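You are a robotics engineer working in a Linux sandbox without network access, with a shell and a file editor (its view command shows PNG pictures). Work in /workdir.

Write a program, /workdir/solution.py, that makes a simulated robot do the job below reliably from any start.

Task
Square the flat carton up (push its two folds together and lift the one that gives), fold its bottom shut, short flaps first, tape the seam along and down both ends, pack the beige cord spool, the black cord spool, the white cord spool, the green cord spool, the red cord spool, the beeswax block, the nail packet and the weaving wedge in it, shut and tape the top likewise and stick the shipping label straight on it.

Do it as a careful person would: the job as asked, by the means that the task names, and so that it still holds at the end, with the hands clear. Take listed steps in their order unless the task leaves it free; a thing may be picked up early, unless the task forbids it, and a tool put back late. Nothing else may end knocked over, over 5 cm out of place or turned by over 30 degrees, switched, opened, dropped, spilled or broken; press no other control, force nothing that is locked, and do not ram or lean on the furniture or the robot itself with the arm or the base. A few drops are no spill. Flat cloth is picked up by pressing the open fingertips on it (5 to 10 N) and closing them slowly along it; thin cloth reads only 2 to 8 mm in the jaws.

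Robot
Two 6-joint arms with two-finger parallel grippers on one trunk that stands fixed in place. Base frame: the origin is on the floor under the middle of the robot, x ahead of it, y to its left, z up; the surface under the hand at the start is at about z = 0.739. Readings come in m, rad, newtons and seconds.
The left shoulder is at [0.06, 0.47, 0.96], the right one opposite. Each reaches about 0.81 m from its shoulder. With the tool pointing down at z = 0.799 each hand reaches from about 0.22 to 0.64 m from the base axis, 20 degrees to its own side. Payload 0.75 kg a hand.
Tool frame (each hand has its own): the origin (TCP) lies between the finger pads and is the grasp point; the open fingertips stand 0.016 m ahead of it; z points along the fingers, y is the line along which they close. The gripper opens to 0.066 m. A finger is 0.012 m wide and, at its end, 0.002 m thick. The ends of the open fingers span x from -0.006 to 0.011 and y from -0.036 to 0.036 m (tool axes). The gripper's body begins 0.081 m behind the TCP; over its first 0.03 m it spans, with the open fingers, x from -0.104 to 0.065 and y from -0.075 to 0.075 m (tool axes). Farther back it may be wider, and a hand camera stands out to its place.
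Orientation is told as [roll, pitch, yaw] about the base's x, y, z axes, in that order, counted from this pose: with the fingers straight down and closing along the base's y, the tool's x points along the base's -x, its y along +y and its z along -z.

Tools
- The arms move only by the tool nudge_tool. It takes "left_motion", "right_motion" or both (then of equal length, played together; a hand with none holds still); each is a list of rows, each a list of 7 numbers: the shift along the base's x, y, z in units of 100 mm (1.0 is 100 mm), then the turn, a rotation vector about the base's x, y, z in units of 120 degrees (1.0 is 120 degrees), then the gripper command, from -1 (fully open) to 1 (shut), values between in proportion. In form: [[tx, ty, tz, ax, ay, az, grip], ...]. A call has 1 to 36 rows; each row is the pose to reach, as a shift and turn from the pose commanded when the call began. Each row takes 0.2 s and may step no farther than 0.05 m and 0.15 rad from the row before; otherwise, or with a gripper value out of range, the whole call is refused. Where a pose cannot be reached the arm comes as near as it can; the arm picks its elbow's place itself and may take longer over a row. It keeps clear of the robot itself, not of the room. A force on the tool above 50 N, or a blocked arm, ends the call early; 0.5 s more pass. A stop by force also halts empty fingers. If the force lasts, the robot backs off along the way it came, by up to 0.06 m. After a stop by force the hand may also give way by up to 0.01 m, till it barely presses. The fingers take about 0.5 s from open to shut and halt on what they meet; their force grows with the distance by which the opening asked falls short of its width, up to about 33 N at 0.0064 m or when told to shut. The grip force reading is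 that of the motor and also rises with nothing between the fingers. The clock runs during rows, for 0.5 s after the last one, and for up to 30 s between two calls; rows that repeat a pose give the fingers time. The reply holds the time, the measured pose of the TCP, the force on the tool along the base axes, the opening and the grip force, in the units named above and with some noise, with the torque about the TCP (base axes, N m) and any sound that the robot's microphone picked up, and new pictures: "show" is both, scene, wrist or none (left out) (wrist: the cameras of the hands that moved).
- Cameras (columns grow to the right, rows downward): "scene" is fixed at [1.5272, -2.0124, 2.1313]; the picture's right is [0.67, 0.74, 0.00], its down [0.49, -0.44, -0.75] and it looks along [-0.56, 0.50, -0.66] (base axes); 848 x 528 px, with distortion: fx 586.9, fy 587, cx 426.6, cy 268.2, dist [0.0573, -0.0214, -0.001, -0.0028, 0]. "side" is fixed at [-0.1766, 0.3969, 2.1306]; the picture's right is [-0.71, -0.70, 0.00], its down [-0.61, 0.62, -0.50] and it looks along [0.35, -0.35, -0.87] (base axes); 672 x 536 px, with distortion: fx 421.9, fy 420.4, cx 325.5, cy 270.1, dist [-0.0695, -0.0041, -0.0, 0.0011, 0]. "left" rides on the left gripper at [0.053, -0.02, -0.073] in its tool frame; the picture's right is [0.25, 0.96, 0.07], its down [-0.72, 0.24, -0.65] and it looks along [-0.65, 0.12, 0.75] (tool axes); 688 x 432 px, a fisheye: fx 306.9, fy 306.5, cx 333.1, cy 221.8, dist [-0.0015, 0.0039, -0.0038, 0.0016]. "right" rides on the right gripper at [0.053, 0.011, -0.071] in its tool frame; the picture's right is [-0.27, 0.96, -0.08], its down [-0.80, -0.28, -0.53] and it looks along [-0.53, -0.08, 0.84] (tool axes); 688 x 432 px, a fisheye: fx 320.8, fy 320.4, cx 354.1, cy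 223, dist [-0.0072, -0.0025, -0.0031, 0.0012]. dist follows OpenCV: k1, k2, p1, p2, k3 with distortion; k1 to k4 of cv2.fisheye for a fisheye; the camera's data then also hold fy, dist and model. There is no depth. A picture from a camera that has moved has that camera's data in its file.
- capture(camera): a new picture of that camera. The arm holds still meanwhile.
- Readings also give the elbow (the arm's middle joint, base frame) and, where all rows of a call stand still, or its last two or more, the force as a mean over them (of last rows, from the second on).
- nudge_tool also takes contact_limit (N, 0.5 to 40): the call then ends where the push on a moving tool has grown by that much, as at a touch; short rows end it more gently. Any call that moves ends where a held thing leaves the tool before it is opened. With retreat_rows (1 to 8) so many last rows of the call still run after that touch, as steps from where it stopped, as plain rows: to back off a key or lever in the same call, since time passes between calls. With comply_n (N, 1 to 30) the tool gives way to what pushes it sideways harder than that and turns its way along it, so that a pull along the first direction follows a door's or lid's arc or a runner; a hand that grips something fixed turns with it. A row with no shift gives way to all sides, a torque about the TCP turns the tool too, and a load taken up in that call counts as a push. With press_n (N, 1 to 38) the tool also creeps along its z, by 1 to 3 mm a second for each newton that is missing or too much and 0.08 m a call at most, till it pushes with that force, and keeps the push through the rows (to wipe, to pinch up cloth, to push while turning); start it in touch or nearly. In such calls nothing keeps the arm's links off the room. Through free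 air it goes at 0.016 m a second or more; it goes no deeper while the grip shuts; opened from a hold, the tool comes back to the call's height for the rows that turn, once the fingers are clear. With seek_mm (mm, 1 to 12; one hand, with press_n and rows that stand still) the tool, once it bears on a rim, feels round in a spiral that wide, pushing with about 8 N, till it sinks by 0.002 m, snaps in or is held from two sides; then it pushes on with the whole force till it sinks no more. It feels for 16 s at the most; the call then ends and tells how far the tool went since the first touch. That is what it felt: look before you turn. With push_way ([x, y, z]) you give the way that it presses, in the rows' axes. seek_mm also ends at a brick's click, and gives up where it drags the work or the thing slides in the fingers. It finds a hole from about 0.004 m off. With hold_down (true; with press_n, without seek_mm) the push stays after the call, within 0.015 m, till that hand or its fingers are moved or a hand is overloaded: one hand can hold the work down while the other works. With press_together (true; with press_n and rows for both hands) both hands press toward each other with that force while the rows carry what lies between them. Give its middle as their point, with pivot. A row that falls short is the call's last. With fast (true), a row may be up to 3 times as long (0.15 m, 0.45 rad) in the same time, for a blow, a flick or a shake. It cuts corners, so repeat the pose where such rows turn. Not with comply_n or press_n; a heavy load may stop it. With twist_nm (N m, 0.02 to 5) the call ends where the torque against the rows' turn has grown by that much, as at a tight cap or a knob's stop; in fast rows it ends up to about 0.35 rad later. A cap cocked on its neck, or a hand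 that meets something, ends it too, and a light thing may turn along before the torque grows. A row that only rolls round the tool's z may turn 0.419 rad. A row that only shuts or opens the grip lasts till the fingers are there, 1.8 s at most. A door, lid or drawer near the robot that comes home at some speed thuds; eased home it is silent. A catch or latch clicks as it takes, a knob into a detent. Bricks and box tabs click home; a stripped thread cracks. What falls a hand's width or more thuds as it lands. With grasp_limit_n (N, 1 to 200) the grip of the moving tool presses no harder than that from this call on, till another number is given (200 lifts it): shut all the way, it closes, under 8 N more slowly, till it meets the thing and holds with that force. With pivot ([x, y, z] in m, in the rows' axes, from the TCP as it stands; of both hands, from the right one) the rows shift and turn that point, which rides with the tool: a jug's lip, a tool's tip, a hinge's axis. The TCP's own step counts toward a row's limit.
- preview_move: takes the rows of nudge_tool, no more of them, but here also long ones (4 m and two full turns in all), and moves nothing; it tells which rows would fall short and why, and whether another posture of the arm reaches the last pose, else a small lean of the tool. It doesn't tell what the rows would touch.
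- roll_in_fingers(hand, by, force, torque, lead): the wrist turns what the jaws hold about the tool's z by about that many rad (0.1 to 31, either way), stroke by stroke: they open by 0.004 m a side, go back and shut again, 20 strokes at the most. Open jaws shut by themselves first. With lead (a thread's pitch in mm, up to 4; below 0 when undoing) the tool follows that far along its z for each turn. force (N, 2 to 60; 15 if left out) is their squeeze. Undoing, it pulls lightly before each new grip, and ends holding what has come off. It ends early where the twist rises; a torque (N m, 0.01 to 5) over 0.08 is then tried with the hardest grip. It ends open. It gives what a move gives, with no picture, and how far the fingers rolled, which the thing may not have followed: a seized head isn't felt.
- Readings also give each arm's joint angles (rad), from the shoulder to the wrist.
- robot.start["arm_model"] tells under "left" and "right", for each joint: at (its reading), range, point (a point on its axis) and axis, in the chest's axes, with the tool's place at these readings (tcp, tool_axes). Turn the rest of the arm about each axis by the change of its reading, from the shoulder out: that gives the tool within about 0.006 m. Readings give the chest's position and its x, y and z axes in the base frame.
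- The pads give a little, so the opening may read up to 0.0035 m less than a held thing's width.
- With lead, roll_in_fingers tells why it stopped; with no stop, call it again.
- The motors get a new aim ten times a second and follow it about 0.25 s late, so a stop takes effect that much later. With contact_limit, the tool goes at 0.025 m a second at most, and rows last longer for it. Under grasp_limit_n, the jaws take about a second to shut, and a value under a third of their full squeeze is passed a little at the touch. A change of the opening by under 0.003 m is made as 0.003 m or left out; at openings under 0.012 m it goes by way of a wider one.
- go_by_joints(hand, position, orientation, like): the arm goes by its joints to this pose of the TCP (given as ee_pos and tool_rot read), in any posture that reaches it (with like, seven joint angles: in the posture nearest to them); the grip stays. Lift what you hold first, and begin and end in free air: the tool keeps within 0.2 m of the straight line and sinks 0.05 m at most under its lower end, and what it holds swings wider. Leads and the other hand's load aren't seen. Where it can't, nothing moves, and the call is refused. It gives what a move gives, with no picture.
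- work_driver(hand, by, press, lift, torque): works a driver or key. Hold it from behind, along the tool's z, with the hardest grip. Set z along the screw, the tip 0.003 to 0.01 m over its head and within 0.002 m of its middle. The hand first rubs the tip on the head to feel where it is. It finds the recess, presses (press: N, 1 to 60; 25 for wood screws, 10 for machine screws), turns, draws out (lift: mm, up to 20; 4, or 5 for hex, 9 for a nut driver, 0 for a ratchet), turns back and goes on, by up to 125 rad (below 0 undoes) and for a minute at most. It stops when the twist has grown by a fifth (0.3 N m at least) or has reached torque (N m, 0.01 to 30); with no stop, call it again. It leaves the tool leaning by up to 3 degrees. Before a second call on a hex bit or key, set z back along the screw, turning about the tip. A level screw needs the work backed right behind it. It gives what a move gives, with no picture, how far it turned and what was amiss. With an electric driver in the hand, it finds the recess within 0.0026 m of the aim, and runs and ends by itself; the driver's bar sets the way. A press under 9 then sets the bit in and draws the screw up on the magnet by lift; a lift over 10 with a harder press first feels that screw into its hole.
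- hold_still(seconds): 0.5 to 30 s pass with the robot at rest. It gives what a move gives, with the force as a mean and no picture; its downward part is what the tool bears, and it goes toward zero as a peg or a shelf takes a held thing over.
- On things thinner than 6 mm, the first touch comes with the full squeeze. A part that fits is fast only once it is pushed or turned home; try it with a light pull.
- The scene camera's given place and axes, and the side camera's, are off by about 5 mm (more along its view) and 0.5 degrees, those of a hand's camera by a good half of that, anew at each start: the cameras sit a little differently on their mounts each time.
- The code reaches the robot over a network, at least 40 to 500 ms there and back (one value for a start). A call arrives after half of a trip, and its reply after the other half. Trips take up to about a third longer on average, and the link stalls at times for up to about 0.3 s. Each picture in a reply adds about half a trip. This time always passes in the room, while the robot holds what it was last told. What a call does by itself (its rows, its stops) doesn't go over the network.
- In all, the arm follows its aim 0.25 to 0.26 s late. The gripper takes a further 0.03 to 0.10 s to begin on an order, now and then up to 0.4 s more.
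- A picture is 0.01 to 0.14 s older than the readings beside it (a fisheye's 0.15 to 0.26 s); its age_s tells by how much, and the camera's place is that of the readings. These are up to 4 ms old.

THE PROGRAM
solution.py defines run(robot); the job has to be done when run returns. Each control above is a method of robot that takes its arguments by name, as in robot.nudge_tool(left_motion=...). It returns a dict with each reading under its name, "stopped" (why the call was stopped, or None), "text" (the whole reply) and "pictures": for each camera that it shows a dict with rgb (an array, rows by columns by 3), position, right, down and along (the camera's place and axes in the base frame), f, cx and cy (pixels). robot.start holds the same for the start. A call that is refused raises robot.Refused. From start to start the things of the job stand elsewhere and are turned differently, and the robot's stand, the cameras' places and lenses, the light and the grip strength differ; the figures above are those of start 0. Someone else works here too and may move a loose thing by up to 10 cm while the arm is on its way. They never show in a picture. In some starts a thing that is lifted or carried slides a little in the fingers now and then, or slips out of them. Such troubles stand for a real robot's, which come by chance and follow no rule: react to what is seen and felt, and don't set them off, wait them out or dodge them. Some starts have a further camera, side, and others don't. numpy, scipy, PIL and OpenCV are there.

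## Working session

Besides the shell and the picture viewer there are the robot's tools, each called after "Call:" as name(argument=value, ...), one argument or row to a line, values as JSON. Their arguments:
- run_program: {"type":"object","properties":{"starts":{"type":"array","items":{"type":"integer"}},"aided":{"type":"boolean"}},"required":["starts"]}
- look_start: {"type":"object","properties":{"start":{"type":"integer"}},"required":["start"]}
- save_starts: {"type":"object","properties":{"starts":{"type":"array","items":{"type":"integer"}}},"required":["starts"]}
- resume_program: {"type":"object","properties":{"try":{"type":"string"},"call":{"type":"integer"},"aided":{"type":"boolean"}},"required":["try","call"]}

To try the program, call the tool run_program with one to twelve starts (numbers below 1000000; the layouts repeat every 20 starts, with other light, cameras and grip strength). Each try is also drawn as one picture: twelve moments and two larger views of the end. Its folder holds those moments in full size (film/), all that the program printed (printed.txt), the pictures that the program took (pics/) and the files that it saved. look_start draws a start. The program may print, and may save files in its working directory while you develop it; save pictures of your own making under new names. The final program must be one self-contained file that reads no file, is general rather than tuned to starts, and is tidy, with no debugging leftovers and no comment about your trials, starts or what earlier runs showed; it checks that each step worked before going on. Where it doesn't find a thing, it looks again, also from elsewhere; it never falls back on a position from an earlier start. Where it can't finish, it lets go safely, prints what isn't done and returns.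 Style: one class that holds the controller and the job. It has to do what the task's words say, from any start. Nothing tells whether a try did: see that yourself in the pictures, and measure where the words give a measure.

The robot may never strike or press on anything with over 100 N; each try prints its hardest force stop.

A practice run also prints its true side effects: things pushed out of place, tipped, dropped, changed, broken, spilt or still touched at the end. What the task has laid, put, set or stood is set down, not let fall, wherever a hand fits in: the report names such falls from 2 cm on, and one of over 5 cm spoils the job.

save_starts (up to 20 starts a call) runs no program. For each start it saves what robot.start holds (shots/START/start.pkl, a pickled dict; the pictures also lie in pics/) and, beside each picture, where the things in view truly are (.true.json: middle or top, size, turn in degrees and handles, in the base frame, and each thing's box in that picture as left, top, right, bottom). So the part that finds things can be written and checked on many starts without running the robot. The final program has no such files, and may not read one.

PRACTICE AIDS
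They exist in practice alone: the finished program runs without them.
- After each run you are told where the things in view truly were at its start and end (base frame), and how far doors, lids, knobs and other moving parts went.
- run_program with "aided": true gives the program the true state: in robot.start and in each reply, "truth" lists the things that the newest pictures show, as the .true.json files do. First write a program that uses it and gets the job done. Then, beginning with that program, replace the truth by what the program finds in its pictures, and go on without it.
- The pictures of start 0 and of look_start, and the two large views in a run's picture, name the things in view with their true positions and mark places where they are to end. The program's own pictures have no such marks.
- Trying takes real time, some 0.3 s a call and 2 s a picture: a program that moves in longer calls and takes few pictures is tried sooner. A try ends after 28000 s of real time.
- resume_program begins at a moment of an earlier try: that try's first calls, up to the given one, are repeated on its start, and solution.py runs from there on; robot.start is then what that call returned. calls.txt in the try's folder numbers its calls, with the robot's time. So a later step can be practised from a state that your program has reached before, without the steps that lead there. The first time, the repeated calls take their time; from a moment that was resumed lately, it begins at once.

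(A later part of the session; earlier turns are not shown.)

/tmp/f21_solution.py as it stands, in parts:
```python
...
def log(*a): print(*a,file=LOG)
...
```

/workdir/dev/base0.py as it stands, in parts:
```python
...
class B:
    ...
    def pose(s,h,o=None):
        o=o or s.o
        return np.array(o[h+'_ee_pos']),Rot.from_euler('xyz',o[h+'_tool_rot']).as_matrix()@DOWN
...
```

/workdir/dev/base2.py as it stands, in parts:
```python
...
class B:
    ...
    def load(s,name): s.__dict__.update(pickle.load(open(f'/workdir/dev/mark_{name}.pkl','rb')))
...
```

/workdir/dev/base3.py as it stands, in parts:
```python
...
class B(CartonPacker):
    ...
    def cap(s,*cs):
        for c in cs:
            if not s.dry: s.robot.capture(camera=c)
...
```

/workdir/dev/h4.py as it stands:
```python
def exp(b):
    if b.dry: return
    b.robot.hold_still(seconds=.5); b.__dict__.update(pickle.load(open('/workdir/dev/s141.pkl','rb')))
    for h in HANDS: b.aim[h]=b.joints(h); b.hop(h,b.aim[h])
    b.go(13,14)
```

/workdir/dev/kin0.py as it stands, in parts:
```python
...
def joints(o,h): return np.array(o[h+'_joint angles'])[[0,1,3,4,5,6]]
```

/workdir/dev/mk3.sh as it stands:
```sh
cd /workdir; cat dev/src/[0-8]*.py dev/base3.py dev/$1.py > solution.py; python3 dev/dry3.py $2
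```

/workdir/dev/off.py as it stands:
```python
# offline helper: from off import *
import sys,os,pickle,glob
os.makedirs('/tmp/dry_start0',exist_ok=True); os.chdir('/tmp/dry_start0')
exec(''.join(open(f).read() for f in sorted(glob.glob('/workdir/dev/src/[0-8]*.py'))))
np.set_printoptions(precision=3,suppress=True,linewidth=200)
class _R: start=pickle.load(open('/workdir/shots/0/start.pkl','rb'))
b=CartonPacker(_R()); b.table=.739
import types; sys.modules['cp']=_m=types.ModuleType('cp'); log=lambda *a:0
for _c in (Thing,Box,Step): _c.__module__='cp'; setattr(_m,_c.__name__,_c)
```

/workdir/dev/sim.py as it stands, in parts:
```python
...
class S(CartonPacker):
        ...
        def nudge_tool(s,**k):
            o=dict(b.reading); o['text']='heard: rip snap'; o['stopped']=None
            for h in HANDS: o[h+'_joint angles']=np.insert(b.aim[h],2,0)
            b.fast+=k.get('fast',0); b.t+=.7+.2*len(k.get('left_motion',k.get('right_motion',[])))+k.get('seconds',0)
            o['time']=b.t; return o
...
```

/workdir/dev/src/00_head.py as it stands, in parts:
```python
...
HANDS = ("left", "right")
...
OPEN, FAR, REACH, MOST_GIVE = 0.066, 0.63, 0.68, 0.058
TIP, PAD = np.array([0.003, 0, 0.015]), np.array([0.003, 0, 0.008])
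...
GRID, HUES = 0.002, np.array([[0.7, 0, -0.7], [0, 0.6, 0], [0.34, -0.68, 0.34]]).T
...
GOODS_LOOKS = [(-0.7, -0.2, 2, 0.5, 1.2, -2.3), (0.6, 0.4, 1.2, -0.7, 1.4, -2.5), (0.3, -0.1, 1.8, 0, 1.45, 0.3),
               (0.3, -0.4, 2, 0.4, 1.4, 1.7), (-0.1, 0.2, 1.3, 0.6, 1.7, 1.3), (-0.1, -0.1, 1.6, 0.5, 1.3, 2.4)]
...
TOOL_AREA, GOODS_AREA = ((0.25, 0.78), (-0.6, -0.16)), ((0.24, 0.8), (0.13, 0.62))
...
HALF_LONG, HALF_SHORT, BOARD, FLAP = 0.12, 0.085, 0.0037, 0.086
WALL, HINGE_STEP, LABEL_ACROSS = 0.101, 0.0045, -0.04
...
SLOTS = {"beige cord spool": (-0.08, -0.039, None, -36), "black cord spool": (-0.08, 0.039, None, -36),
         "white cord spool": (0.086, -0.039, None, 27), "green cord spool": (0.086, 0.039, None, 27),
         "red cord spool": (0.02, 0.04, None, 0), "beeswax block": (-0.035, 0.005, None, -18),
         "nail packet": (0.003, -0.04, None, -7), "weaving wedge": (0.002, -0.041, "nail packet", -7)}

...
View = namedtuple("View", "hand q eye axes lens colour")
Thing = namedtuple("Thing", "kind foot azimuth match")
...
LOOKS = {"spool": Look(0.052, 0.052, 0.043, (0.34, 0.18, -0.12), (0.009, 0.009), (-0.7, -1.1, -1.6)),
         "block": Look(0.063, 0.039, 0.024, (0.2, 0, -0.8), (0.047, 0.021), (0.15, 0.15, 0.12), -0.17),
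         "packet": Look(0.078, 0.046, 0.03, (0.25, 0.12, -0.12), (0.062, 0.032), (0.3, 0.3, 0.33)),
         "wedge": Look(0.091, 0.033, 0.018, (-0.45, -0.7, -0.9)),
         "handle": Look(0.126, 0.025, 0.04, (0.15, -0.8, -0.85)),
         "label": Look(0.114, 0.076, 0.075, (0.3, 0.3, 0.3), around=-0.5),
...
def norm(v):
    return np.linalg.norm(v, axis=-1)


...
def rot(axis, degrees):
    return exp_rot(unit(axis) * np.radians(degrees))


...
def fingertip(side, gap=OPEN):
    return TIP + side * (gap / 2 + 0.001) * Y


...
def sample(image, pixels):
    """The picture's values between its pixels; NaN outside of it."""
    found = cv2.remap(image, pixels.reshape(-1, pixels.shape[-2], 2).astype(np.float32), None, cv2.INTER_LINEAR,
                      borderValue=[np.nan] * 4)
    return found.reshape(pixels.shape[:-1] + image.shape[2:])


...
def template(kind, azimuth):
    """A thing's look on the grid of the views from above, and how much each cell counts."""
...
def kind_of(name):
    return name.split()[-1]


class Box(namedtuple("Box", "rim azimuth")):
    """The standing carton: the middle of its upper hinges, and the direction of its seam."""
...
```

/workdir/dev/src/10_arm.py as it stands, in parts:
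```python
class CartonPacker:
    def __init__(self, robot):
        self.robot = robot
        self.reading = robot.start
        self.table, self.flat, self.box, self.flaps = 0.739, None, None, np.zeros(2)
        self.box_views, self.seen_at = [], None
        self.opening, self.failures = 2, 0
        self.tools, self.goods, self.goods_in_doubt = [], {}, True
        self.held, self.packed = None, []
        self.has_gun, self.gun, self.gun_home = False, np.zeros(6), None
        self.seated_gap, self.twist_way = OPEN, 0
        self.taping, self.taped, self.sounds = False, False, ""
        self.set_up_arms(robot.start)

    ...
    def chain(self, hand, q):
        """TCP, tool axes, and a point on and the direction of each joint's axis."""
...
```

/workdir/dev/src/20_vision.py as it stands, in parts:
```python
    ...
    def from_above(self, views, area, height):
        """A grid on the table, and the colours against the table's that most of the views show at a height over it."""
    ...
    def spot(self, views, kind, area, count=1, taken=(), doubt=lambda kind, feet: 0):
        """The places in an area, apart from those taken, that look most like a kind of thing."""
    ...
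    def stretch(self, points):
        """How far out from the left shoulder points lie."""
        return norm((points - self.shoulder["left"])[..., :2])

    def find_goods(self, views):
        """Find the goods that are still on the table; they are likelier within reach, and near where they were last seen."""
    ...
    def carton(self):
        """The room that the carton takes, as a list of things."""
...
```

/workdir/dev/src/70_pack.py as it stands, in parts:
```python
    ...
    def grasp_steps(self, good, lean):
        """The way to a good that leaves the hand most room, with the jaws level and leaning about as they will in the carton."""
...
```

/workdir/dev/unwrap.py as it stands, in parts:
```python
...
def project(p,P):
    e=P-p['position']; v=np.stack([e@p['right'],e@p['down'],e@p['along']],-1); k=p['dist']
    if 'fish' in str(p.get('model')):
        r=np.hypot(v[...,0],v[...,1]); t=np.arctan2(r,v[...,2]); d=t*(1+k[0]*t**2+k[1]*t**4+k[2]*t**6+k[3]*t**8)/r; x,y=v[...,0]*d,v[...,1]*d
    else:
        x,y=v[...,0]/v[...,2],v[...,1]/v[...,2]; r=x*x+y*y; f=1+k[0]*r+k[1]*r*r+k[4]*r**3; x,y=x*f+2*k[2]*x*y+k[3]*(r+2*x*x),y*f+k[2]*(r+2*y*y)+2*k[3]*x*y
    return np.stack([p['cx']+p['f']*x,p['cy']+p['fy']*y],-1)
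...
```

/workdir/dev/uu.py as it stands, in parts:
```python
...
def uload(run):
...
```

View /tmp/m.png

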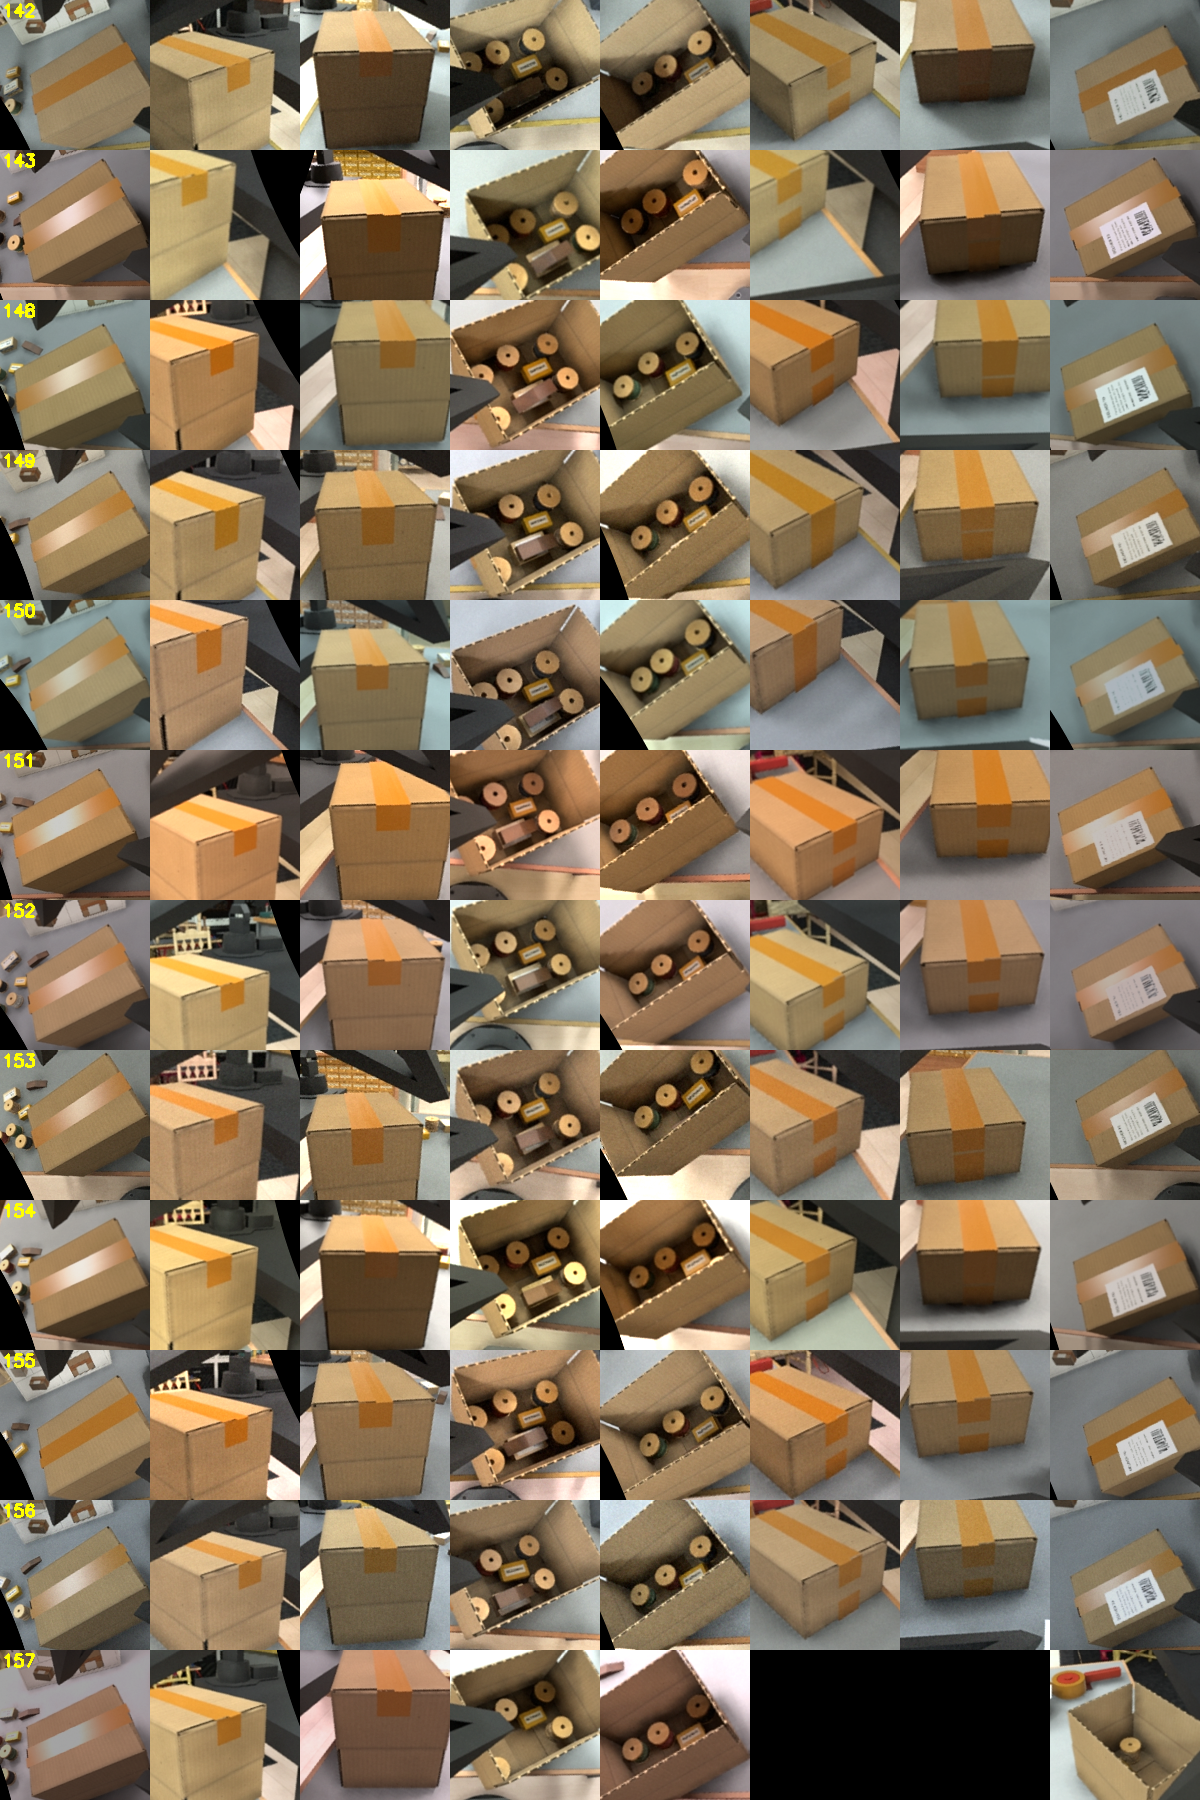

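```bash
cd /workdir && mkdir -p /workdir/dev/keep157 && cp -r runs/112_start157/pics dev/keep157/ && python3 - <<'E'
import re
L=[l.split() for l in open('runs/112_start157/calls.txt')]
s=''
for l in L:
    if not l[0].isdigit() or int(l[0])<420: continue
    c={'nudge_tool':'n','hold_still':'','capture':'C','go_by_joints':'J'}.get(l[3],'?')
    if int(l[0])%10==0: s+=f'[{l[0]}]'
    s+=c
print(s)
E
cat > /tmp/a.py <<'E'
import sys; sys.path.insert(0,'/workdir/dev')
from uu import *
b,V,N=uload('112_start157')
known=np.array(GOODS_LOOKS)
print(b.match,b.table,len(V))
print(' '.join('%d:%s%s'%(n,v.hand[0],('G%d'%np.abs(known-v.q).max(1).argmin()) if np.abs(known-v.q).max(1).min()<.15 else '') for n,v in zip(N,V) if n>55))
pickle.dump((dict(offset=b.offset,mount=b.mount,table=b.table,flat=b.flat),[tuple(v._replace(colour=np.float16(v.colour))) for v in V[20:26]+V[55:]],N[20:26]+N[55:]),open('/tmp/u157.pkl','wb'))
E
python3 /tmp/a.py; cat dev/vv.py | head -20
```

```text
[420]nnnnnnnnnn[430]nnnnCnnnn[440]nnnnnnnnnn[450]nnnnCnJJn[460]nnJnnnJnC[470]nCnCnCn[480]nCnCnCn[490]CnCnCnJ[500]nnnCnnnnn[510]nnnnJJnnnn[520]JnnnJnCn[530]CnCnCnn[540]CnCnCnC[550]nCnCnJnn[560]nCnnnnnnn[570]nJJnnnnJnn[580]nJnCnCn[590]CnCnnCn[600]CnCnCnC[610]nCnJnJJnn[620]nJnnnJ
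0.9798331015299027 0.7314831323315895 108
59:l 63:l 67:l 70:l 75:l 78:l 82:l 87:l 91:lG0 94:lG1 98:lG2 101:lG3 105:lG4 108:lG5 134:l 137:r 149:l 152:l 156:r 159:r 170:r 174:r 191:l 194:l 197:r 200:r 210:l 213:l 216:r 219:r 225:r 228:rG2 231:r 237:r 247:r 249:l 251:l 290:r 292:l 300:l 303:l 307:r 310:r 320:l 323:l 326:r 329:r 333:l 336:r 349:l 352:l 355:r 358:r 368:l 371:l 374:r 377:r 384:l 404:l 425:l 446:l 467:l 487:l 508:l 522:l 525:l 528:r 532:r 536:lG0 539:lG1 542:lG2 545:lG3 548:lG4 551:lG5 559:l 582:l 585:l 588:r 591:r 595:lG0 599:lG1 602:lG2 605:lG3 608:lG4 611:lG5 618:l 641:l 644:l 647:r 650:r 654:lG0 657:lG1 660:lG2 663:lG3 666:lG4 669:lG5
# offline views: from vv import *; b,V,T=load('063_start0')
import sys,time,json; sys.path.insert(0,'/workdir/dev')
import os; os.path.exists("/tmp/m.png") and os.remove("/tmp/m.png")
from off import *
def load(run,cal=True):
    st=int(run.split('start')[1]); L=pickle.load(open(f'/workdir/runs/{run}/log.pkl','rb'))[0]
    class R: start=pickle.load(open(f'/workdir/shots/{st%20}/start.pkl','rb'))
    b=CartonPacker(R()); b.st=st; V=[]; T={}; b.TT=[]
    for c,o,r in L:
        b.reading=o; b.robot.hold_still=lambda seconds:o; b.robot.capture=lambda camera:r; V.append(b.view(c) if c in HANDS else None); t={t['name']:t for t in r.get('truth') or []}; T.update(t); b.TT.append(t)
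    b.rgb=[r['pictures'][c]['rgb'] for c,o,r in L]
    if cal:
        if run<'064': C=pickle.load(open('/workdir/dev/calib2.pkl','rb'))[st]
        else: S=pickle.load(open(f'/workdir/runs/{run}/state.pkl','rb')); C=S[max(S)]
        b.offset,b.mount,b.table=C['offset'],C['mount'],C['table']
    return b,V,T
def show(b,V,idx,P=None,cols=4,sc=.5,crop=None):
    I=[]
    for i in idx:
        im=b.rgb[i][...,::-1].copy(); im[np.isnan(V[i].colour[...,0]),0]|=96
```

```bash
cd /workdir; cat > /tmp/b.py <<'E'
import sys; sys.path.insert(0,'/workdir/dev')
from uu import *
class R: start=pickle.load(open('/workdir/shots/157/start.pkl','rb'))
b=CartonPacker(R()); D,V,N=pickle.load(open('/tmp/u157.pkl','rb')); b.__dict__.update(D)
V=[View(*v) for v in V]; V=[v._replace(colour=np.float32(v.colour)) for v in V]
def G(n): i=N.index(n); return V[i:i+6]
E
cat > /tmp/c.py <<'E'
exec(open('/tmp/b.py').read())
b.find_goods(G(91)); print(b.goods['nail packet'])
b.box=Box(np.array([.364,.057,b.table+WALL+BOARD]),118); b.packed=list(SLOTS)[:6]
for n in b.packed: del b.goods[n]
for hov,g in ((508,536),(559,595),(618,654)):
    good=b.goods['nail packet']; gr=b.grasp_steps(good,-7)
    print('stretch %.3f'%b.stretch(good.foot),'grasp',gr and log.__dict__[id(gr)], gr and gr[2].point)
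    seen,=b.spot([V[N.index(hov)]],good.kind,good.foot[:2,None]+[-.02,.02]); print(' hover',seen)
    if seen.match<.4 or norm(seen.foot-good.foot)>.012: b.goods['nail packet']=good._replace(match=0)
    b.find_goods(G(g)); print(b.goods)
T=[]
for n in (508,559,618,536,548,551,654,666,669):
    im=cv2.imread(glob.glob(f'/workdir/dev/keep157/pics/{n}_left.png')[0]); im=cv2.resize(im,None,fx=.6,fy=.6,interpolation=cv2.INTER_AREA); cv2.putText(im,str(n),(3,16),0,.6,(0,255,255),2); T.append(im)
cv2.imwrite('/tmp/m.png',np.vstack([np.hstack(T[i:i+3]) for i in (0,3,6)]))
E
python3 /tmp/c.py
```

```text
Thing(kind='packet', foot=array([0.618, 0.39 , 0.731]), azimuth=-90, match=np.float32(0.45303813))
stretch 0.563 grasp (0, 0, -8, 16.0) [0.618 0.39  0.747]
 hover Thing(kind='packet', foot=array([0.62 , 0.41 , 0.731]), azimuth=-15, match=np.float32(0.20299448))
{'nail packet': Thing(kind='packet', foot=array([0.704, 0.422, 0.731]), azimuth=-90, match=np.float32(0.43719202)), 'weaving wedge': Thing(kind='wedge', foot=array([0.604, 0.288, 0.731]), azimuth=-80, match=np.float32(0.7767323))}
stretch 0.645 grasp (10, 16, -8, np.float64(21.00712738681061)) [0.704 0.422 0.752]
 hover Thing(kind='packet', foot=array([0.708, 0.42 , 0.731]), azimuth=-90, match=np.float32(0.35385776))
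{'nail packet': Thing(kind='packet', foot=array([0.676, 0.424, 0.731]), azimuth=-80, match=np.float32(0.4255741)), 'weaving wedge': Thing(kind='wedge', foot=array([0.602, 0.29 , 0.731]), azimuth=-75, match=np.float32(0.7647853))}
stretch 0.617 grasp (0, 8, -8, np.float64(16.43848516902491)) [0.676 0.424 0.748]
 hover Thing(kind='packet', foot=array([0.68 , 0.422, 0.731]), azimuth=-80, match=np.float32(0.3700718))
{'nail packet': Thing(kind='packet', foot=array([0.674, 0.422, 0.731]), azimuth=-85, match=np.float32(0.31713262)), 'weaving wedge': Thing(kind='wedge', foot=array([0.602, 0.29 , 0.731]), azimuth=-80, match=np.float32(0.76629674))}
```

View /tmp/m.png

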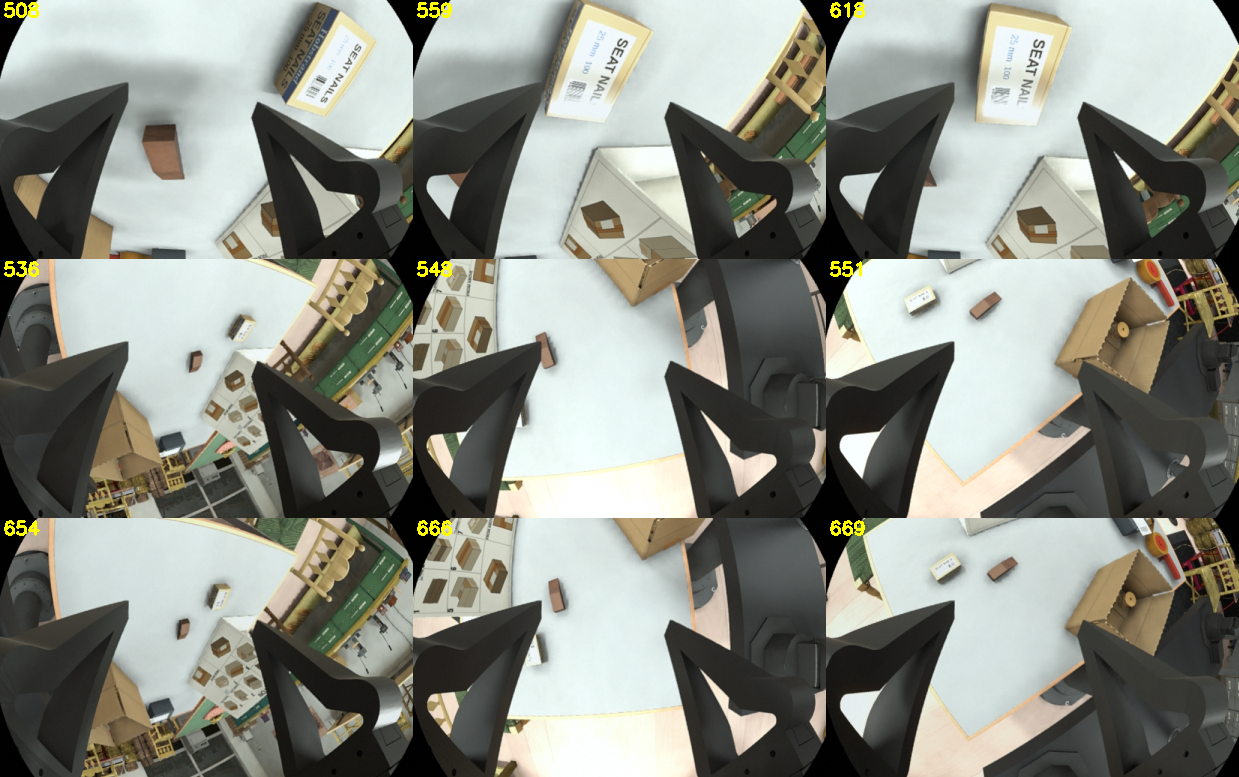

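Call:
save_starts(
  starts=[142,143,148,149,150,151,152,153,154,155,156],
)

```text
shots/142: start.pkl, pics/000_scene.true.json, pics/000_right.true.json, pics/000_left.true.json, pics/000_side.true.json
shots/143: start.pkl, pics/000_scene.true.json, pics/000_right.true.json, pics/000_left.true.json, pics/000_side.true.json
shots/148: start.pkl, pics/000_scene.true.json, pics/000_right.true.json, pics/000_left.true.json, pics/000_side.true.json
shots/149: start.pkl, pics/000_scene.true.json, pics/000_right.true.json, pics/000_left.true.json, pics/000_side.true.json
shots/150: start.pkl, pics/000_scene.true.json, pics/000_right.true.json, pics/000_left.true.json, pics/000_side.true.json
shots/151: start.pkl, pics/000_scene.true.json, pics/000_right.true.json, pics/000_left.true.json, pics/000_side.true.json
shots/152: start.pkl, pics/000_scene.true.json, pics/000_right.true.json, pics/000_left.true.json, pics/000_side.true.json
shots/153: start.pkl, pics/000_scene.true.json, pics/000_right.true.json, pics/000_left.true.json, pics/000_side.true.json
shots/154: start.pkl, pics/000_scene.true.json, pics/000_right.true.json, pics/000_left.true.json, pics/000_side.true.json
shots/155: start.pkl, pics/000_scene.true.json, pics/000_right.true.json, pics/000_left.true.json, pics/000_side.true.json
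shots/156: start.pkl, pics/000_scene.true.json, pics/000_right.true.json, pics/000_left.true.json, pics/000_side.true.json
```

```bash
cd /workdir && mkdir -p dev/ds && cat > dev/ds_make.py <<'E'
# dataset of goods views + hover views from unaided runs -> dev/ds/<start>.pkl
import sys; sys.path.insert(0,'/workdir/dev')
from uu import *
for run in sys.argv[1:]:
    b,V,N=uload(run); known=np.array(GOODS_LOOKS)
    g=[i for i in range(len(V)-5) if all(v.hand=='left' and np.abs(known[k]-v.q).max()<.15 for k,v in enumerate(V[i:i+6]))]
    hov=[i for i,v in enumerate(V) if i>30 and v.hand=='left' and b.chain('left',v.q+b.offset['left'])[0][2]<b.table+.1 and b.chain('left',v.q)[0][1]>.15 and b.chain('left',v.q)[1][2,2]<-.6]
    pk=lambda v:tuple(v._replace(colour=np.uint8(np.nan_to_num(np.clip(v.colour.round(),1,255)))))
    T={}
    for f in glob.glob(f'/workdir/shots/{b.st}/pics/*.true.json'):
        j=json.load(open(f)); T.update({t['name']:t for t in (j if isinstance(j,list) else j.get('things',[]))})
    pickle.dump((dict(offset=b.offset,mount=b.mount,table=b.table,flat=b.flat),{N[i]:[pk(v) for v in V[i:i+6]] for i in g[:1]+g[1:][-3:]},{N[i]:pk(V[i]) for i in hov},T),open(f'/workdir/dev/ds/{b.st}.pkl','wb'))
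    print(b.st,round(b.match,2),[N[i] for i in g],[N[i] for i in hov],len(T),flush=True)
E
(OMP_NUM_THREADS=1 python3 dev/ds_make.py 112_start{142,143,148,149,150,151} > /tmp/o1 2>&1 &  OMP_NUM_THREADS=1 python3 dev/ds_make.py 112_start{152,153,154,155,156,157} > /tmp/o2 2>&1; wait); cat /tmp/o1 /tmp/o2 | cut -c1-200; du -sh dev/ds
```

```text
142 0.98 [92, 429] [381, 401, 451, 472, 493, 513, 534, 554, 575] 16
143 0.97 [92] [383, 403, 424, 445, 465, 486, 507, 527] 16
148 0.98 [90, 540] [382, 403, 424, 444, 465, 485, 506, 527, 560] 16
149 0.98 [91, 412, 471, 530] [384, 434, 493, 552, 572, 593, 613, 634, 654, 675, 695] 16
150 0.98 [90] [382, 403, 424, 444, 465, 485, 506, 527] 16
151 0.97 [92, 460] [382, 402, 423, 482, 503, 523, 544, 565, 585] 16
152 0.98 [90, 410] [382, 432, 453, 473, 494, 514, 535, 556, 576] 16
153 0.98 [93, 414] [386, 436, 457, 477, 498, 519, 539, 560, 581] 16
154 0.98 [92, 537] [385, 405, 426, 447, 468, 488, 509, 559, 580] 16
155 0.97 [92] [407, 428, 448, 469, 490, 510, 531, 551] 16
156 0.97 [92, 412] [384, 434, 455, 476, 496, 517, 537, 558, 578] 16
157 0.98 [91, 536, 595, 654] [384, 404, 425, 446, 467, 487, 508, 559, 618] 16
219M	dev/ds
```

```bash
cd /workdir && python3 - <<'E'
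import sys; sys.path.insert(0,'/workdir/dev')
from uu import *
d=pickle.load(open('dev/s141.pkl','rb')); print({k:str(type(v)) for k,v in d.items()}, Thing.__module__)
b,V,N=uload('112_start157')
b.box=Box(np.array([.364,.057,b.table+WALL+BOARD]),118); b.packed=list(SLOTS)[:6]
i=N.index(595); b.find_goods(V[i:i+6]); print(b.goods)
pickle.dump({k:getattr(b,k) for k in ('offset','mount','table','flat','tools','box','packed','goods','goods_in_doubt')},open('dev/s157.pkl','wb'))
E
cat > dev/h5.py <<'E'
def exp(b):
    if b.dry: return
    log(b.reading['text'])
    b.robot.hold_still(seconds=.5); b.__dict__.update(pickle.load(open('/workdir/dev/s157.pkl','rb')))
    for h in HANDS: b.aim[h]=b.joints(h)
    p,R=b.pose('left'); log('pad',p+R@PAD,'tips',[p+R@fingertip(s,b.reading['left_finger_gap'])-b.table*Z for s in (1,-1)])
    b.cap('left'); log(b.T.get('nail packet'))
    for lim in (5,5,7):
        r=b.robot.nudge_tool(left_motion=[[0]*6+[1]]*6,grasp_limit_n=lim); log(lim,r['left_finger_gap'],r['left_finger_force'],r['left_wrist_force'])
    b.cap('left'); log(b.T.get('nail packet'))
E
sh dev/mk3.sh h5 0 | tail -3
```

```text
dry END 0
Traceback (most recent call last):
  File "<stdin>", line 3, in <module>
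FileNotFoundError: [Errno 2] No such file or directory: 'dev/s141.pkl'
```

```bash
cd /workdir && python3 - <<'E'
import sys; sys.path.insert(0,'/workdir/dev')
from uu import *
print(os.getcwd(), Thing.__module__)
b,V,N=uload('112_start157')
b.box=Box(np.array([.364,.057,b.table+WALL+BOARD]),118); b.packed=list(SLOTS)[:6]
i=N.index(595); b.find_goods(V[i:i+6]); print(b.goods)
pickle.dump({k:getattr(b,k) for k in ('offset','mount','table','flat','tools','box','packed','goods','goods_in_doubt')},open('/workdir/dev/s157.pkl','wb'))
E
ls -la dev/s157.pkl; sh dev/mk3.sh h5 0 | tail -3; sed -n '568,571p' runs/112_start157/calls.txt
```

```text
/tmp/dry_start0 cp
{'nail packet': Thing(kind='packet', foot=array([0.676, 0.424, 0.731]), azimuth=-80, match=np.float32(0.4255866)), 'weaving wedge': Thing(kind='wedge', foot=array([0.602, 0.29 , 0.731]), azimuth=-75, match=np.float32(0.7647845))}
-rw-r--r-- 1 agent agent 1400 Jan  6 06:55 dev/s157.pkl
dry END 0

568 1314.0 s nudge_tool
569 1320.6 s nudge_tool
570 1321.9 s nudge_tool
571 1322.8 s go_by_joints
```

Call:
resume_program(
  try="112_start157",
  call=569,
  aided=true,
)

```text
start 157: the program ran to its end; ended at 1327 s after 6 calls; force stops 0; side effects: the hand isn't clear of mo nails; picture: runs/115_start157/film.png
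truly, at the start (base frame, m): flat carton middle [0.448, 0.102, 0.732], turned -88.0 degrees; beige cord spool middle [0.343, 0.377, 0.753], turned -72.0 degrees; flat carton inside top [0.404, 0.101, 0.819], turned -88.0 degrees; black cord spool middle [0.349, 0.31, 0.753], turned -29.0 degrees; white cord spool middle [0.423, 0.391, 0.753], turned -26.0 degrees; green cord spool middle [0.437, 0.324, 0.753], turned 62.0 degrees; red cord spool middle [0.498, 0.412, 0.753], turned 132.0 degrees; beeswax block middle [0.507, 0.332, 0.742], turned -86.0 degrees; nail packet middle [0.62, 0.389, 0.744], turned -92.0 degrees; weaving wedge middle [0.61, 0.284, 0.74], turned -77.0 degrees; shipping label middle [0.61, -0.278, 0.805], turned -88.0 degrees; flat carton back bottom flap middle [0.36, -0.071, 0.742], turned to 0.0 degrees (shut 90.0, open 0.0); flat carton front bottom flap middle [0.354, 0.099, 0.732], turned to 0.0 degrees (shut 90.0, open 0.0); flat carton left bottom flap middle [0.357, 0.135, 0.739], turned to 0.0 degrees (shut 90.0, open 0.0); flat carton back wall middle [0.453, -0.068, 0.742], turned to 178.0 degrees (shut 90.0, open 0.0); flat carton left wall middle [0.447, 0.137, 0.739], turned to 2.0 degrees (shut 90.0, open 0.0)
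truly, at the end (base frame, m): flat carton middle [0.441, 0.097, 0.783], turned -62.0 degrees; beige cord spool middle [0.366, -0.039, 0.76], turned -71.0 degrees; flat carton inside top [0.364, 0.057, 0.738], turned -62.0 degrees; black cord spool middle [0.447, -0.001, 0.76], turned -93.0 degrees; white cord spool middle [0.27, 0.104, 0.76], turned 133.0 degrees; green cord spool middle [0.363, 0.147, 0.76], turned 10.0 degrees; red cord spool middle [0.395, 0.089, 0.758], turned 117.0 degrees; beeswax block middle [0.391, 0.021, 0.749], turned -63.0 degrees; nail packet middle [0.678, 0.423, 0.744], turned -82.0 degrees; weaving wedge middle [0.61, 0.284, 0.74], turned -77.0 degrees; shipping label middle [0.61, -0.278, 0.805], turned -88.0 degrees; red tape gun middle [0.471, -0.404, 0.759], turned 10.0 degrees; leaflet middle [0.847, 0.119, 0.863], turned -88.0 degrees; flat carton front top flap middle [0.441, 0.097, 0.876], turned to 0.5 degrees (shut 90.0, open 0.0); flat carton front bottom flap middle [0.403, 0.077, 0.732], turned to 90.1 degrees (shut 90.0, open 0.0); label feeder middle [0.636, -0.277, 0.768], turned -88.0 degrees
truly, parts that move: flat carton back bottom flap turns from 90 (shut) to 0 (open) degrees: 0 at the start, 0 to 90.3 on the way, 90.1 at the end; flat carton front bottom flap turns from 90 (shut) to 0 (open) degrees: 0 at the start, 0 to 90.3 on the way, 90.1 at the end; flat carton left bottom flap turns from 90 (shut) to 0 (open) degrees: 0 at the start, 0 to 101.4 on the way, 89.8 at the end; flat carton back wall turns from 90 (shut) to 0 (open) degrees: 178 at the start, 45 to 178 on the way, 92.3 at the end; flat carton left wall turns from 90 (shut) to 0 (open) degrees: 2 at the start, 2 to 135 on the way, 87.7 at the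 end; flat carton back top flap turns from 90 (shut) to 0 (open) degrees: 0 at the start, 0 to 0.5 on the way, 0.5 at the end; flat carton front top flap turns from 90 (shut) to 0 (open) degrees: 0 at the start, 0 to 1 on the way, 0.5 at the end; flat carton left top flap turns from 90 (shut) to 0 (open) degrees: 0 at the start, 0 to 10.5 on the way, 1 at the end
```

```bash
cd /workdir && cp dev/final_v8.py solution.py; grep -v '^right\|^chest' runs/115_start157/log.txt | cut -c1-400
```

```text
time: 1320.6
left_ee_pos: [0.6729, 0.4192, 0.7509]
left_tool_rot: [0.131, -0.118, -1.403]
left_wrist_force: [-11.4, 1.3, 9.1]
left_mean force: [-11.46, 1.0, 9.74]
left_ft_torque: [0.03, 0.41, -0.01]
left_finger_gap: 0.0642
left_finger_force: 3.0
left_joint angles: [0.054, 1.131, 0.0, 0.733, 0.094, 1.126, -1.377]
left_elbow: [0.356, 0.454, 1.034]
left joints allow a turn about the tool's z of: [1.571, -4.363]
pad [0.674 0.424 0.747] tips [array([0.707, 0.429, 0.013]), array([0.643, 0.417, 0.005])]
{'name': 'nail packet', 'centre': [0.678, 0.423, 0.744], 'size': [0.073, 0.044, 0.028], 'yaw': -82.0, 'tilt': 0, 'foot_top_z': [0.73, 0.758]}
5 0.0642 3.0 [-10.8, 1.2, 9.5]
5 0.0642 3.8 [-11.4, 1.4, 10.4]
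7 0.0561 4.0 [1.2, 0.2, 13.3]
{'name': 'nail packet', 'centre': [0.678, 0.423, 0.744], 'size': [0.073, 0.044, 0.028], 'yaw': -82.0, 'tilt': 0, 'foot_top_z': [0.73, 0.758]}
END 6
```

```bash
cd /workdir; cat > dev/ds_eval.py <<'E'
import sys; sys.path.insert(0,'/workdir/dev')
from uu import *
def up(v):
    v=View(*v); c=np.float32(v.colour); c[c[...,0]==0]=np.nan; return v._replace(colour=c)
def dload(st):
    class R: start=pickle.load(open(f'/workdir/shots/{st}/start.pkl','rb'))
    b=CartonPacker(R()); D,G,H,T=pickle.load(open(f'/workdir/dev/ds/{st}.pkl','rb')); b.__dict__.update(D)
    return b,{n:[up(v) for v in g] for n,g in G.items()},{n:up(v) for n,v in H.items()},T
STARTS=[142,143,*range(148,158)]
E
cat > /tmp/e.py <<'E'
exec(open('/workdir/dev/ds_eval.py').read())
inv=np.linalg.inv(HUES); tiles=[]
for st in STARTS:
    b,G,H,T=dload(st); V=G[min(G)]; t=T['nail packet']; c=np.array(t['centre'] if 'centre' in t else t['middle'])
    g,=b.spot(V,'packet',GOODS_AREA,1,(),lambda k,f:9*(norm(f[...,:2]-c[:2])>.02))
    f,=b.spot(V,'packet',GOODS_AREA,1,[Thing(kind_of(n),np.array([*T[n].get('centre',T[n].get('middle'))[:2],b.table]),T[n]['yaw'],1) for n in SLOTS if n in T and 'wedge' not in n]+[Thing('tube',np.array([.39,0,b.table]),0,1)],lambda k,f:.1*(b.stretch(f)>REACH))
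    grid,pic=b.from_above(V,GOODS_AREA,.03); pic=pic@inv; l=np.abs((grid-g.foot)@rot(Z,g.azimuth))[...,:2]
    body=(l-[.039,.023]).max(-1); pa=(l-[.031,.016]).max(-1)
    hv=max(b.spot([v],'packet',g.foot[:2,None]+[-.02,.02])[0].match for v in list(H.values())[-4:])
    print(st,'true %.2f false %.2f hover %.2f'%(g.match,f.match,hv),'rim',pic[(body<-.002)&(pa>.002)].mean(0).round(2),'patch',pic[pa<-.002].mean(0).round(2),'around',pic[(body>.002)&(body<.01)].mean(0).round(2),flush=True)
E
time python3 /tmp/e.py
```

```text
142 true 0.72 false 0.33 hover 0.52 rim [ 0.06 -0.07 -0.38] patch [0.15 0.12 0.04] around [-0.48 -0.49 -0.52]
143 true 0.82 false 0.40 hover 0.69 rim [0.43 0.31 0.11] patch [0.44 0.41 0.42] around [-0.12 -0.14 -0.16]
148 true 0.82 false 0.33 hover 0.67 rim [ 0.33  0.18 -0.02] patch [0.5  0.46 0.4 ] around [-0.17 -0.2  -0.22]
149 true 0.83 false 0.29 hover 0.71 rim [ 0.33  0.21 -0.02] patch [0.36 0.32 0.3 ] around [-0.24 -0.26 -0.27]
150 true 0.79 false 0.28 hover 0.74 rim [ 0.3   0.19 -0.01] patch [0.25 0.21 0.21] around [-0.19 -0.22 -0.25]
151 true 0.67 false 0.31 hover 0.57 rim [ 0.09  0.05 -0.09] patch [0.18 0.21 0.22] around [-0.2  -0.21 -0.23]
152 true 0.78 false 0.32 hover 0.65 rim [0.35 0.24 0.05] patch [0.33 0.28 0.23] around [-0.18 -0.21 -0.26]
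153 true 0.77 false 0.39 hover 0.69 rim [ 0.31  0.17 -0.02] patch [0.48 0.45 0.43] around [-0.17 -0.2  -0.23]
154 true 0.63 false 0.35 hover 0.34 rim [ 0.18  0.1  -0.05] patch [0.33 0.28 0.28] around [-0.22 -0.24 -0.25]
155 true 0.88 false 0.39 hover 0.74 rim [0.51 0.32 0.01] patch [0.51 0.47 0.42] around [-0.21 -0.26 -0.3 ]
156 true 0.82 false 0.36 hover 0.72 rim [0.4  0.28 0.13] patch [0.46 0.43 0.43] around [-0.23 -0.25 -0.26]
157 true 0.45 false 0.32 hover 0.32 rim [-0.02 -0.07 -0.19] patch [ 0.02 -0.01 -0.02] around [-0.27 -0.28 -0.29]
real	1m17.372s
user	1m17.453s
sys	0m1.523s
```

```bash
cd /workdir && cat > /tmp/e.py <<'E'
exec(open('/workdir/dev/ds_eval.py').read())
cv2.setNumThreads(1); L0=LOOKS['packet']
VAR=[L0]+[L0._replace(colour=np.array(L0.colour)-d,patch_colour=np.array(L0.patch_colour)-d) for d in (.15,.25)]+[L0._replace(colour=(.04,-.02,-.2),patch_colour=(.07,.06,.06))]
for st in STARTS[int(sys.argv[1])::2]:
    b,G,H,T=dload(st); V=G[min(G)]; t=T['nail packet']; c=np.array(t['centre']); s=''
    lv=np.nanmedian([np.nanmedian(sample(v.colour,b.project(v,c+np.array([[[.06,0,-.015],[0,.07,-.015],[.05,.05,-.015],[.05,-.05,-.015]]])))[...,1]) for v in V])
    for L in VAR:
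        LOOKS['packet']=L
        g,=b.spot(V,'packet',GOODS_AREA,1,(),lambda k,f:9*(norm(f[...,:2]-c[:2])>.02))
        f,=b.spot(V,'packet',GOODS_AREA,1,[Thing(kind_of(n),np.array([*T[n]['centre'][:2],b.table]),T[n]['yaw'],1) for n in SLOTS if n in T and 'wedge' not in n]+b.carton(),lambda k,f:.1*(b.stretch(f)>REACH))
        hv=[b.spot([v],'packet',g.foot[:2,None]+[-.02,.02])[0] for v in list(H.values())[-3:-1]] if st!=157 else b.spot([H[618]],'packet',np.array([[.676],[.424]])+[-.02,.02])
        h=max(hv,key=lambda t:t.match)
        s+=' | %.2f/%.2f h%.2f e%d,%d'%(g.match,f.match,h.match,1000*norm(g.foot[:2]-c[:2]),1000*norm(h.foot-g.foot))
    print(st,'%.0f'%lv,s,flush=True)
E
time (OMP_NUM_THREADS=1 python3 /tmp/e.py 0 2>/dev/null >/tmp/o1 & OMP_NUM_THREADS=1 python3 /tmp/e.py 1 2>/dev/null > /tmp/o2; wait); sort /tmp/o1 /tmp/o2
```

```text
142 128  | 0.72/0.38 h0.52 e4,0 | 0.80/0.45 h0.56 e4,0 | 0.74/0.41 h0.58 e4,0 | 0.83/0.48 h0.55 e4,0
143 159  | 0.82/0.40 h0.69 e3,2 | 0.65/0.40 h0.66 e3,2 | 0.46/0.39 h0.55 e5,2 | 0.54/0.41 h0.60 e3,2
148 127  | 0.82/0.39 h0.67 e3,4 | 0.72/0.39 h0.64 e3,2 | 0.55/0.39 h0.53 e3,2 | 0.64/0.39 h0.59 e3,4
149 150  | 0.83/0.30 h0.71 e1,2 | 0.77/0.38 h0.72 e1,2 | 0.63/0.34 h0.66 e1,0 | 0.72/0.40 h0.68 e1,0
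150 167  | 0.79/0.29 h0.74 e9,2 | 0.75/0.34 h0.71 e9,2 | 0.63/0.31 h0.61 e9,4 | 0.71/0.36 h0.67 e9,2
151 186  | 0.67/0.37 h0.57 e11,5 | 0.63/0.39 h0.55 e11,2 | 0.56/0.37 h0.52 e13,2 | 0.62/0.40 h0.55 e13,4
152 165  | 0.78/0.42 h0.65 e7,4 | 0.70/0.44 h0.64 e7,2 | 0.55/0.39 h0.61 e9,4 | 0.65/0.46 h0.65 e7,2
153 144  | 0.77/0.39 h0.69 e6,2 | 0.69/0.37 h0.64 e6,2 | 0.54/0.35 h0.51 e6,2 | 0.61/0.39 h0.57 e6,2
154 181  | 0.63/0.36 h0.34 e10,4 | 0.59/0.39 h0.36 e12,6 | 0.54/0.35 h0.37 e12,4 | 0.60/0.41 h0.36 e12,6
155 125  | 0.88/0.39 h0.74 e5,0 | 0.75/0.37 h0.63 e5,0 | 0.58/0.32 h0.46 e5,0 | 0.66/0.39 h0.57 e5,0
156 144  | 0.82/0.36 h0.72 e11,2 | 0.69/0.37 h0.70 e9,2 | 0.52/0.33 h0.60 e9,2 | 0.63/0.40 h0.64 e9,4
157 220  | 0.45/0.29 h0.37 e2,69 | 0.48/0.34 h0.39 e2,67 | 0.45/0.35 h0.42 e4,69 | 0.50/0.37 h0.38 e2,69
real	2m8.510s
user	4m10.005s
sys	0m0.980s
```

```bash
cd /workdir && cat > /tmp/e.py <<'E'
exec(open('/workdir/dev/ds_eval.py').read())
cv2.setNumThreads(1); fa=CartonPacker.from_above; tp=template('packet',0)[0].reshape(-1,3)
def from_above(s,*a):
    g,p=fa(s,*a); return g,np.float32(np.clip(p,tp.min(0)-M,tp.max(0)+M))
CartonPacker.from_above=from_above
for st in STARTS[int(sys.argv[1])::2]:
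    b,G,H,T=dload(st); V=G[min(G)]; t=T['nail packet']; c=np.array(t['centre']); s=''
    for M in (9,np.array([.2,9,9]),np.array([.05,9,9])):
        g,=b.spot(V,'packet',GOODS_AREA,1,(),lambda k,f:9*(norm(f[...,:2]-c[:2])>.02))
        f,=b.spot(V,'packet',GOODS_AREA,1,[Thing(kind_of(n),np.array([*T[n]['centre'][:2],b.table]),T[n]['yaw'],1) for n in SLOTS if n in T and 'wedge' not in n]+b.carton(),lambda k,f:.1*(b.stretch(f)>REACH))
        hv=[b.spot([v],'packet',g.foot[:2,None]+[-.02,.02])[0] for v in list(H.values())[-3:-1]] if st!=157 else b.spot([H[618]],'packet',np.array([[.676],[.424]])+[-.02,.02])
        gone,=b.spot([list(H.values())[-1] if st!=157 else H[508]],'packet',g.foot[:2,None]+[-.02,.02])
        h=max(hv,key=lambda t:t.match)
        s+=' | %.2f/%.2f h%.2f/%.2f e%d,%d a%d'%(g.match,f.match,h.match,gone.match,1000*norm(g.foot[:2]-c[:2]),1000*norm(h.foot-g.foot),(g.azimuth-t['yaw']+90)%180-90)
    print(st,s,flush=True)
E
time (OMP_NUM_THREADS=1 python3 /tmp/e.py 0 2>/dev/null >/tmp/o1 & OMP_NUM_THREADS=1 python3 /tmp/e.py 1 2>/dev/null > /tmp/o2; wait); sort /tmp/o1 /tmp/o2
```

```text
142  | 0.72/0.38 h0.52/0.00 e4,0 a-1 | 0.72/0.38 h0.52/0.00 e4,0 a-1 | 0.72/0.38 h0.50/0.00 e4,0 a-1
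143  | 0.82/0.40 h0.69/0.00 e3,2 a-2 | 0.82/0.40 h0.69/0.00 e3,2 a-2 | 0.82/0.41 h0.69/0.00 e3,2 a-2
148  | 0.82/0.39 h0.67/0.02 e3,4 a1 | 0.82/0.39 h0.67/0.02 e3,4 a1 | 0.82/0.39 h0.67/0.02 e3,4 a1
149  | 0.83/0.30 h0.71/0.03 e1,2 a0 | 0.83/0.30 h0.71/0.03 e1,2 a0 | 0.83/0.30 h0.71/0.03 e1,2 a0
150  | 0.79/0.29 h0.74/0.23 e9,2 a-1 | 0.79/0.29 h0.74/0.23 e9,2 a-1 | 0.79/0.29 h0.74/0.23 e9,2 a-1
151  | 0.67/0.37 h0.57/0.00 e11,5 a-1 | 0.67/0.37 h0.57/0.00 e11,5 a-1 | 0.67/0.37 h0.57/0.00 e11,5 a-1
152  | 0.78/0.42 h0.65/0.03 e7,4 a-1 | 0.78/0.42 h0.65/0.03 e7,4 a-1 | 0.78/0.42 h0.64/0.03 e7,4 a-1
153  | 0.77/0.39 h0.69/0.02 e6,2 a2 | 0.77/0.39 h0.69/0.02 e6,2 a2 | 0.77/0.39 h0.69/0.02 e6,2 a-3
154  | 0.63/0.36 h0.34/0.01 e10,4 a-2 | 0.63/0.36 h0.34/0.01 e10,4 a-2 | 0.63/0.36 h0.33/0.01 e10,4 a-2
155  | 0.88/0.39 h0.74/0.12 e5,0 a2 | 0.88/0.39 h0.74/0.12 e5,0 a2 | 0.87/0.39 h0.73/0.12 e5,0 a2
156  | 0.82/0.36 h0.72/0.00 e11,2 a-2 | 0.82/0.36 h0.72/0.00 e11,2 a-2 | 0.82/0.36 h0.72/0.00 e11,2 a-2
157  | 0.45/0.29 h0.37/0.20 e2,69 a2 | 0.45/0.29 h0.37/0.20 e2,69 a2 | 0.45/0.29 h0.37/0.20 e2,69 a2
real	1m44.829s
user	3m25.792s
sys	0m0.858s
```

```bash
cd /workdir && sed -i 's/for M in (9,np.array(\[.2,9,9\]),np.array(\[.05,9,9\]))/for M in (np.array([9,.12,9]),np.array([9,.03,9]))/' /tmp/e.py && grep -n 'for M' /tmp/e.py && time (OMP_NUM_THREADS=1 python3 /tmp/e.py 0 2>/dev/null >/tmp/o1 & OMP_NUM_THREADS=1 python3 /tmp/e.py 1 2>/dev/null > /tmp/o2; wait); sort /tmp/o1 /tmp/o2
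```

```text
8:    for M in (np.array([9,.12,9]),np.array([9,.03,9])):
142  | 0.75/0.38 h0.56/0.00 e4,0 a-1 | 0.75/0.38 h0.58/0.00 e4,0 a-1
143  | 0.82/0.40 h0.70/0.00 e3,2 a-2 | 0.82/0.40 h0.71/0.00 e3,2 a-2
148  | 0.84/0.39 h0.71/0.02 e3,2 a1 | 0.84/0.39 h0.70/0.02 e3,2 a1
149  | 0.85/0.30 h0.72/0.03 e1,2 a0 | 0.86/0.30 h0.74/0.03 e1,0 a0
150  | 0.81/0.29 h0.75/0.23 e9,2 a-1 | 0.82/0.29 h0.76/0.23 e9,2 a-1
151  | 0.72/0.37 h0.60/0.00 e13,2 a-1 | 0.76/0.37 h0.61/0.00 e13,2 a-1
152  | 0.79/0.42 h0.67/0.03 e7,4 a-1 | 0.81/0.42 h0.68/0.03 e7,2 a-1
153  | 0.81/0.39 h0.71/0.02 e6,2 a2 | 0.81/0.39 h0.70/0.02 e6,2 a2
154  | 0.73/0.36 h0.37/0.01 e12,7 a-2 | 0.76/0.34 h0.38/0.01 e12,4 a-2
155  | 0.88/0.39 h0.78/0.12 e5,0 a2 | 0.86/0.39 h0.75/0.11 e5,2 a2
156  | 0.84/0.36 h0.73/0.00 e11,2 a-2 | 0.85/0.36 h0.75/0.00 e11,0 a-2
157  | 0.51/0.28 h0.42/0.20 e2,67 a2 | 0.54/0.28 h0.44/0.18 e2,67 a2
real	1m11.527s
user	2m19.065s
sys	0m0.895s
```

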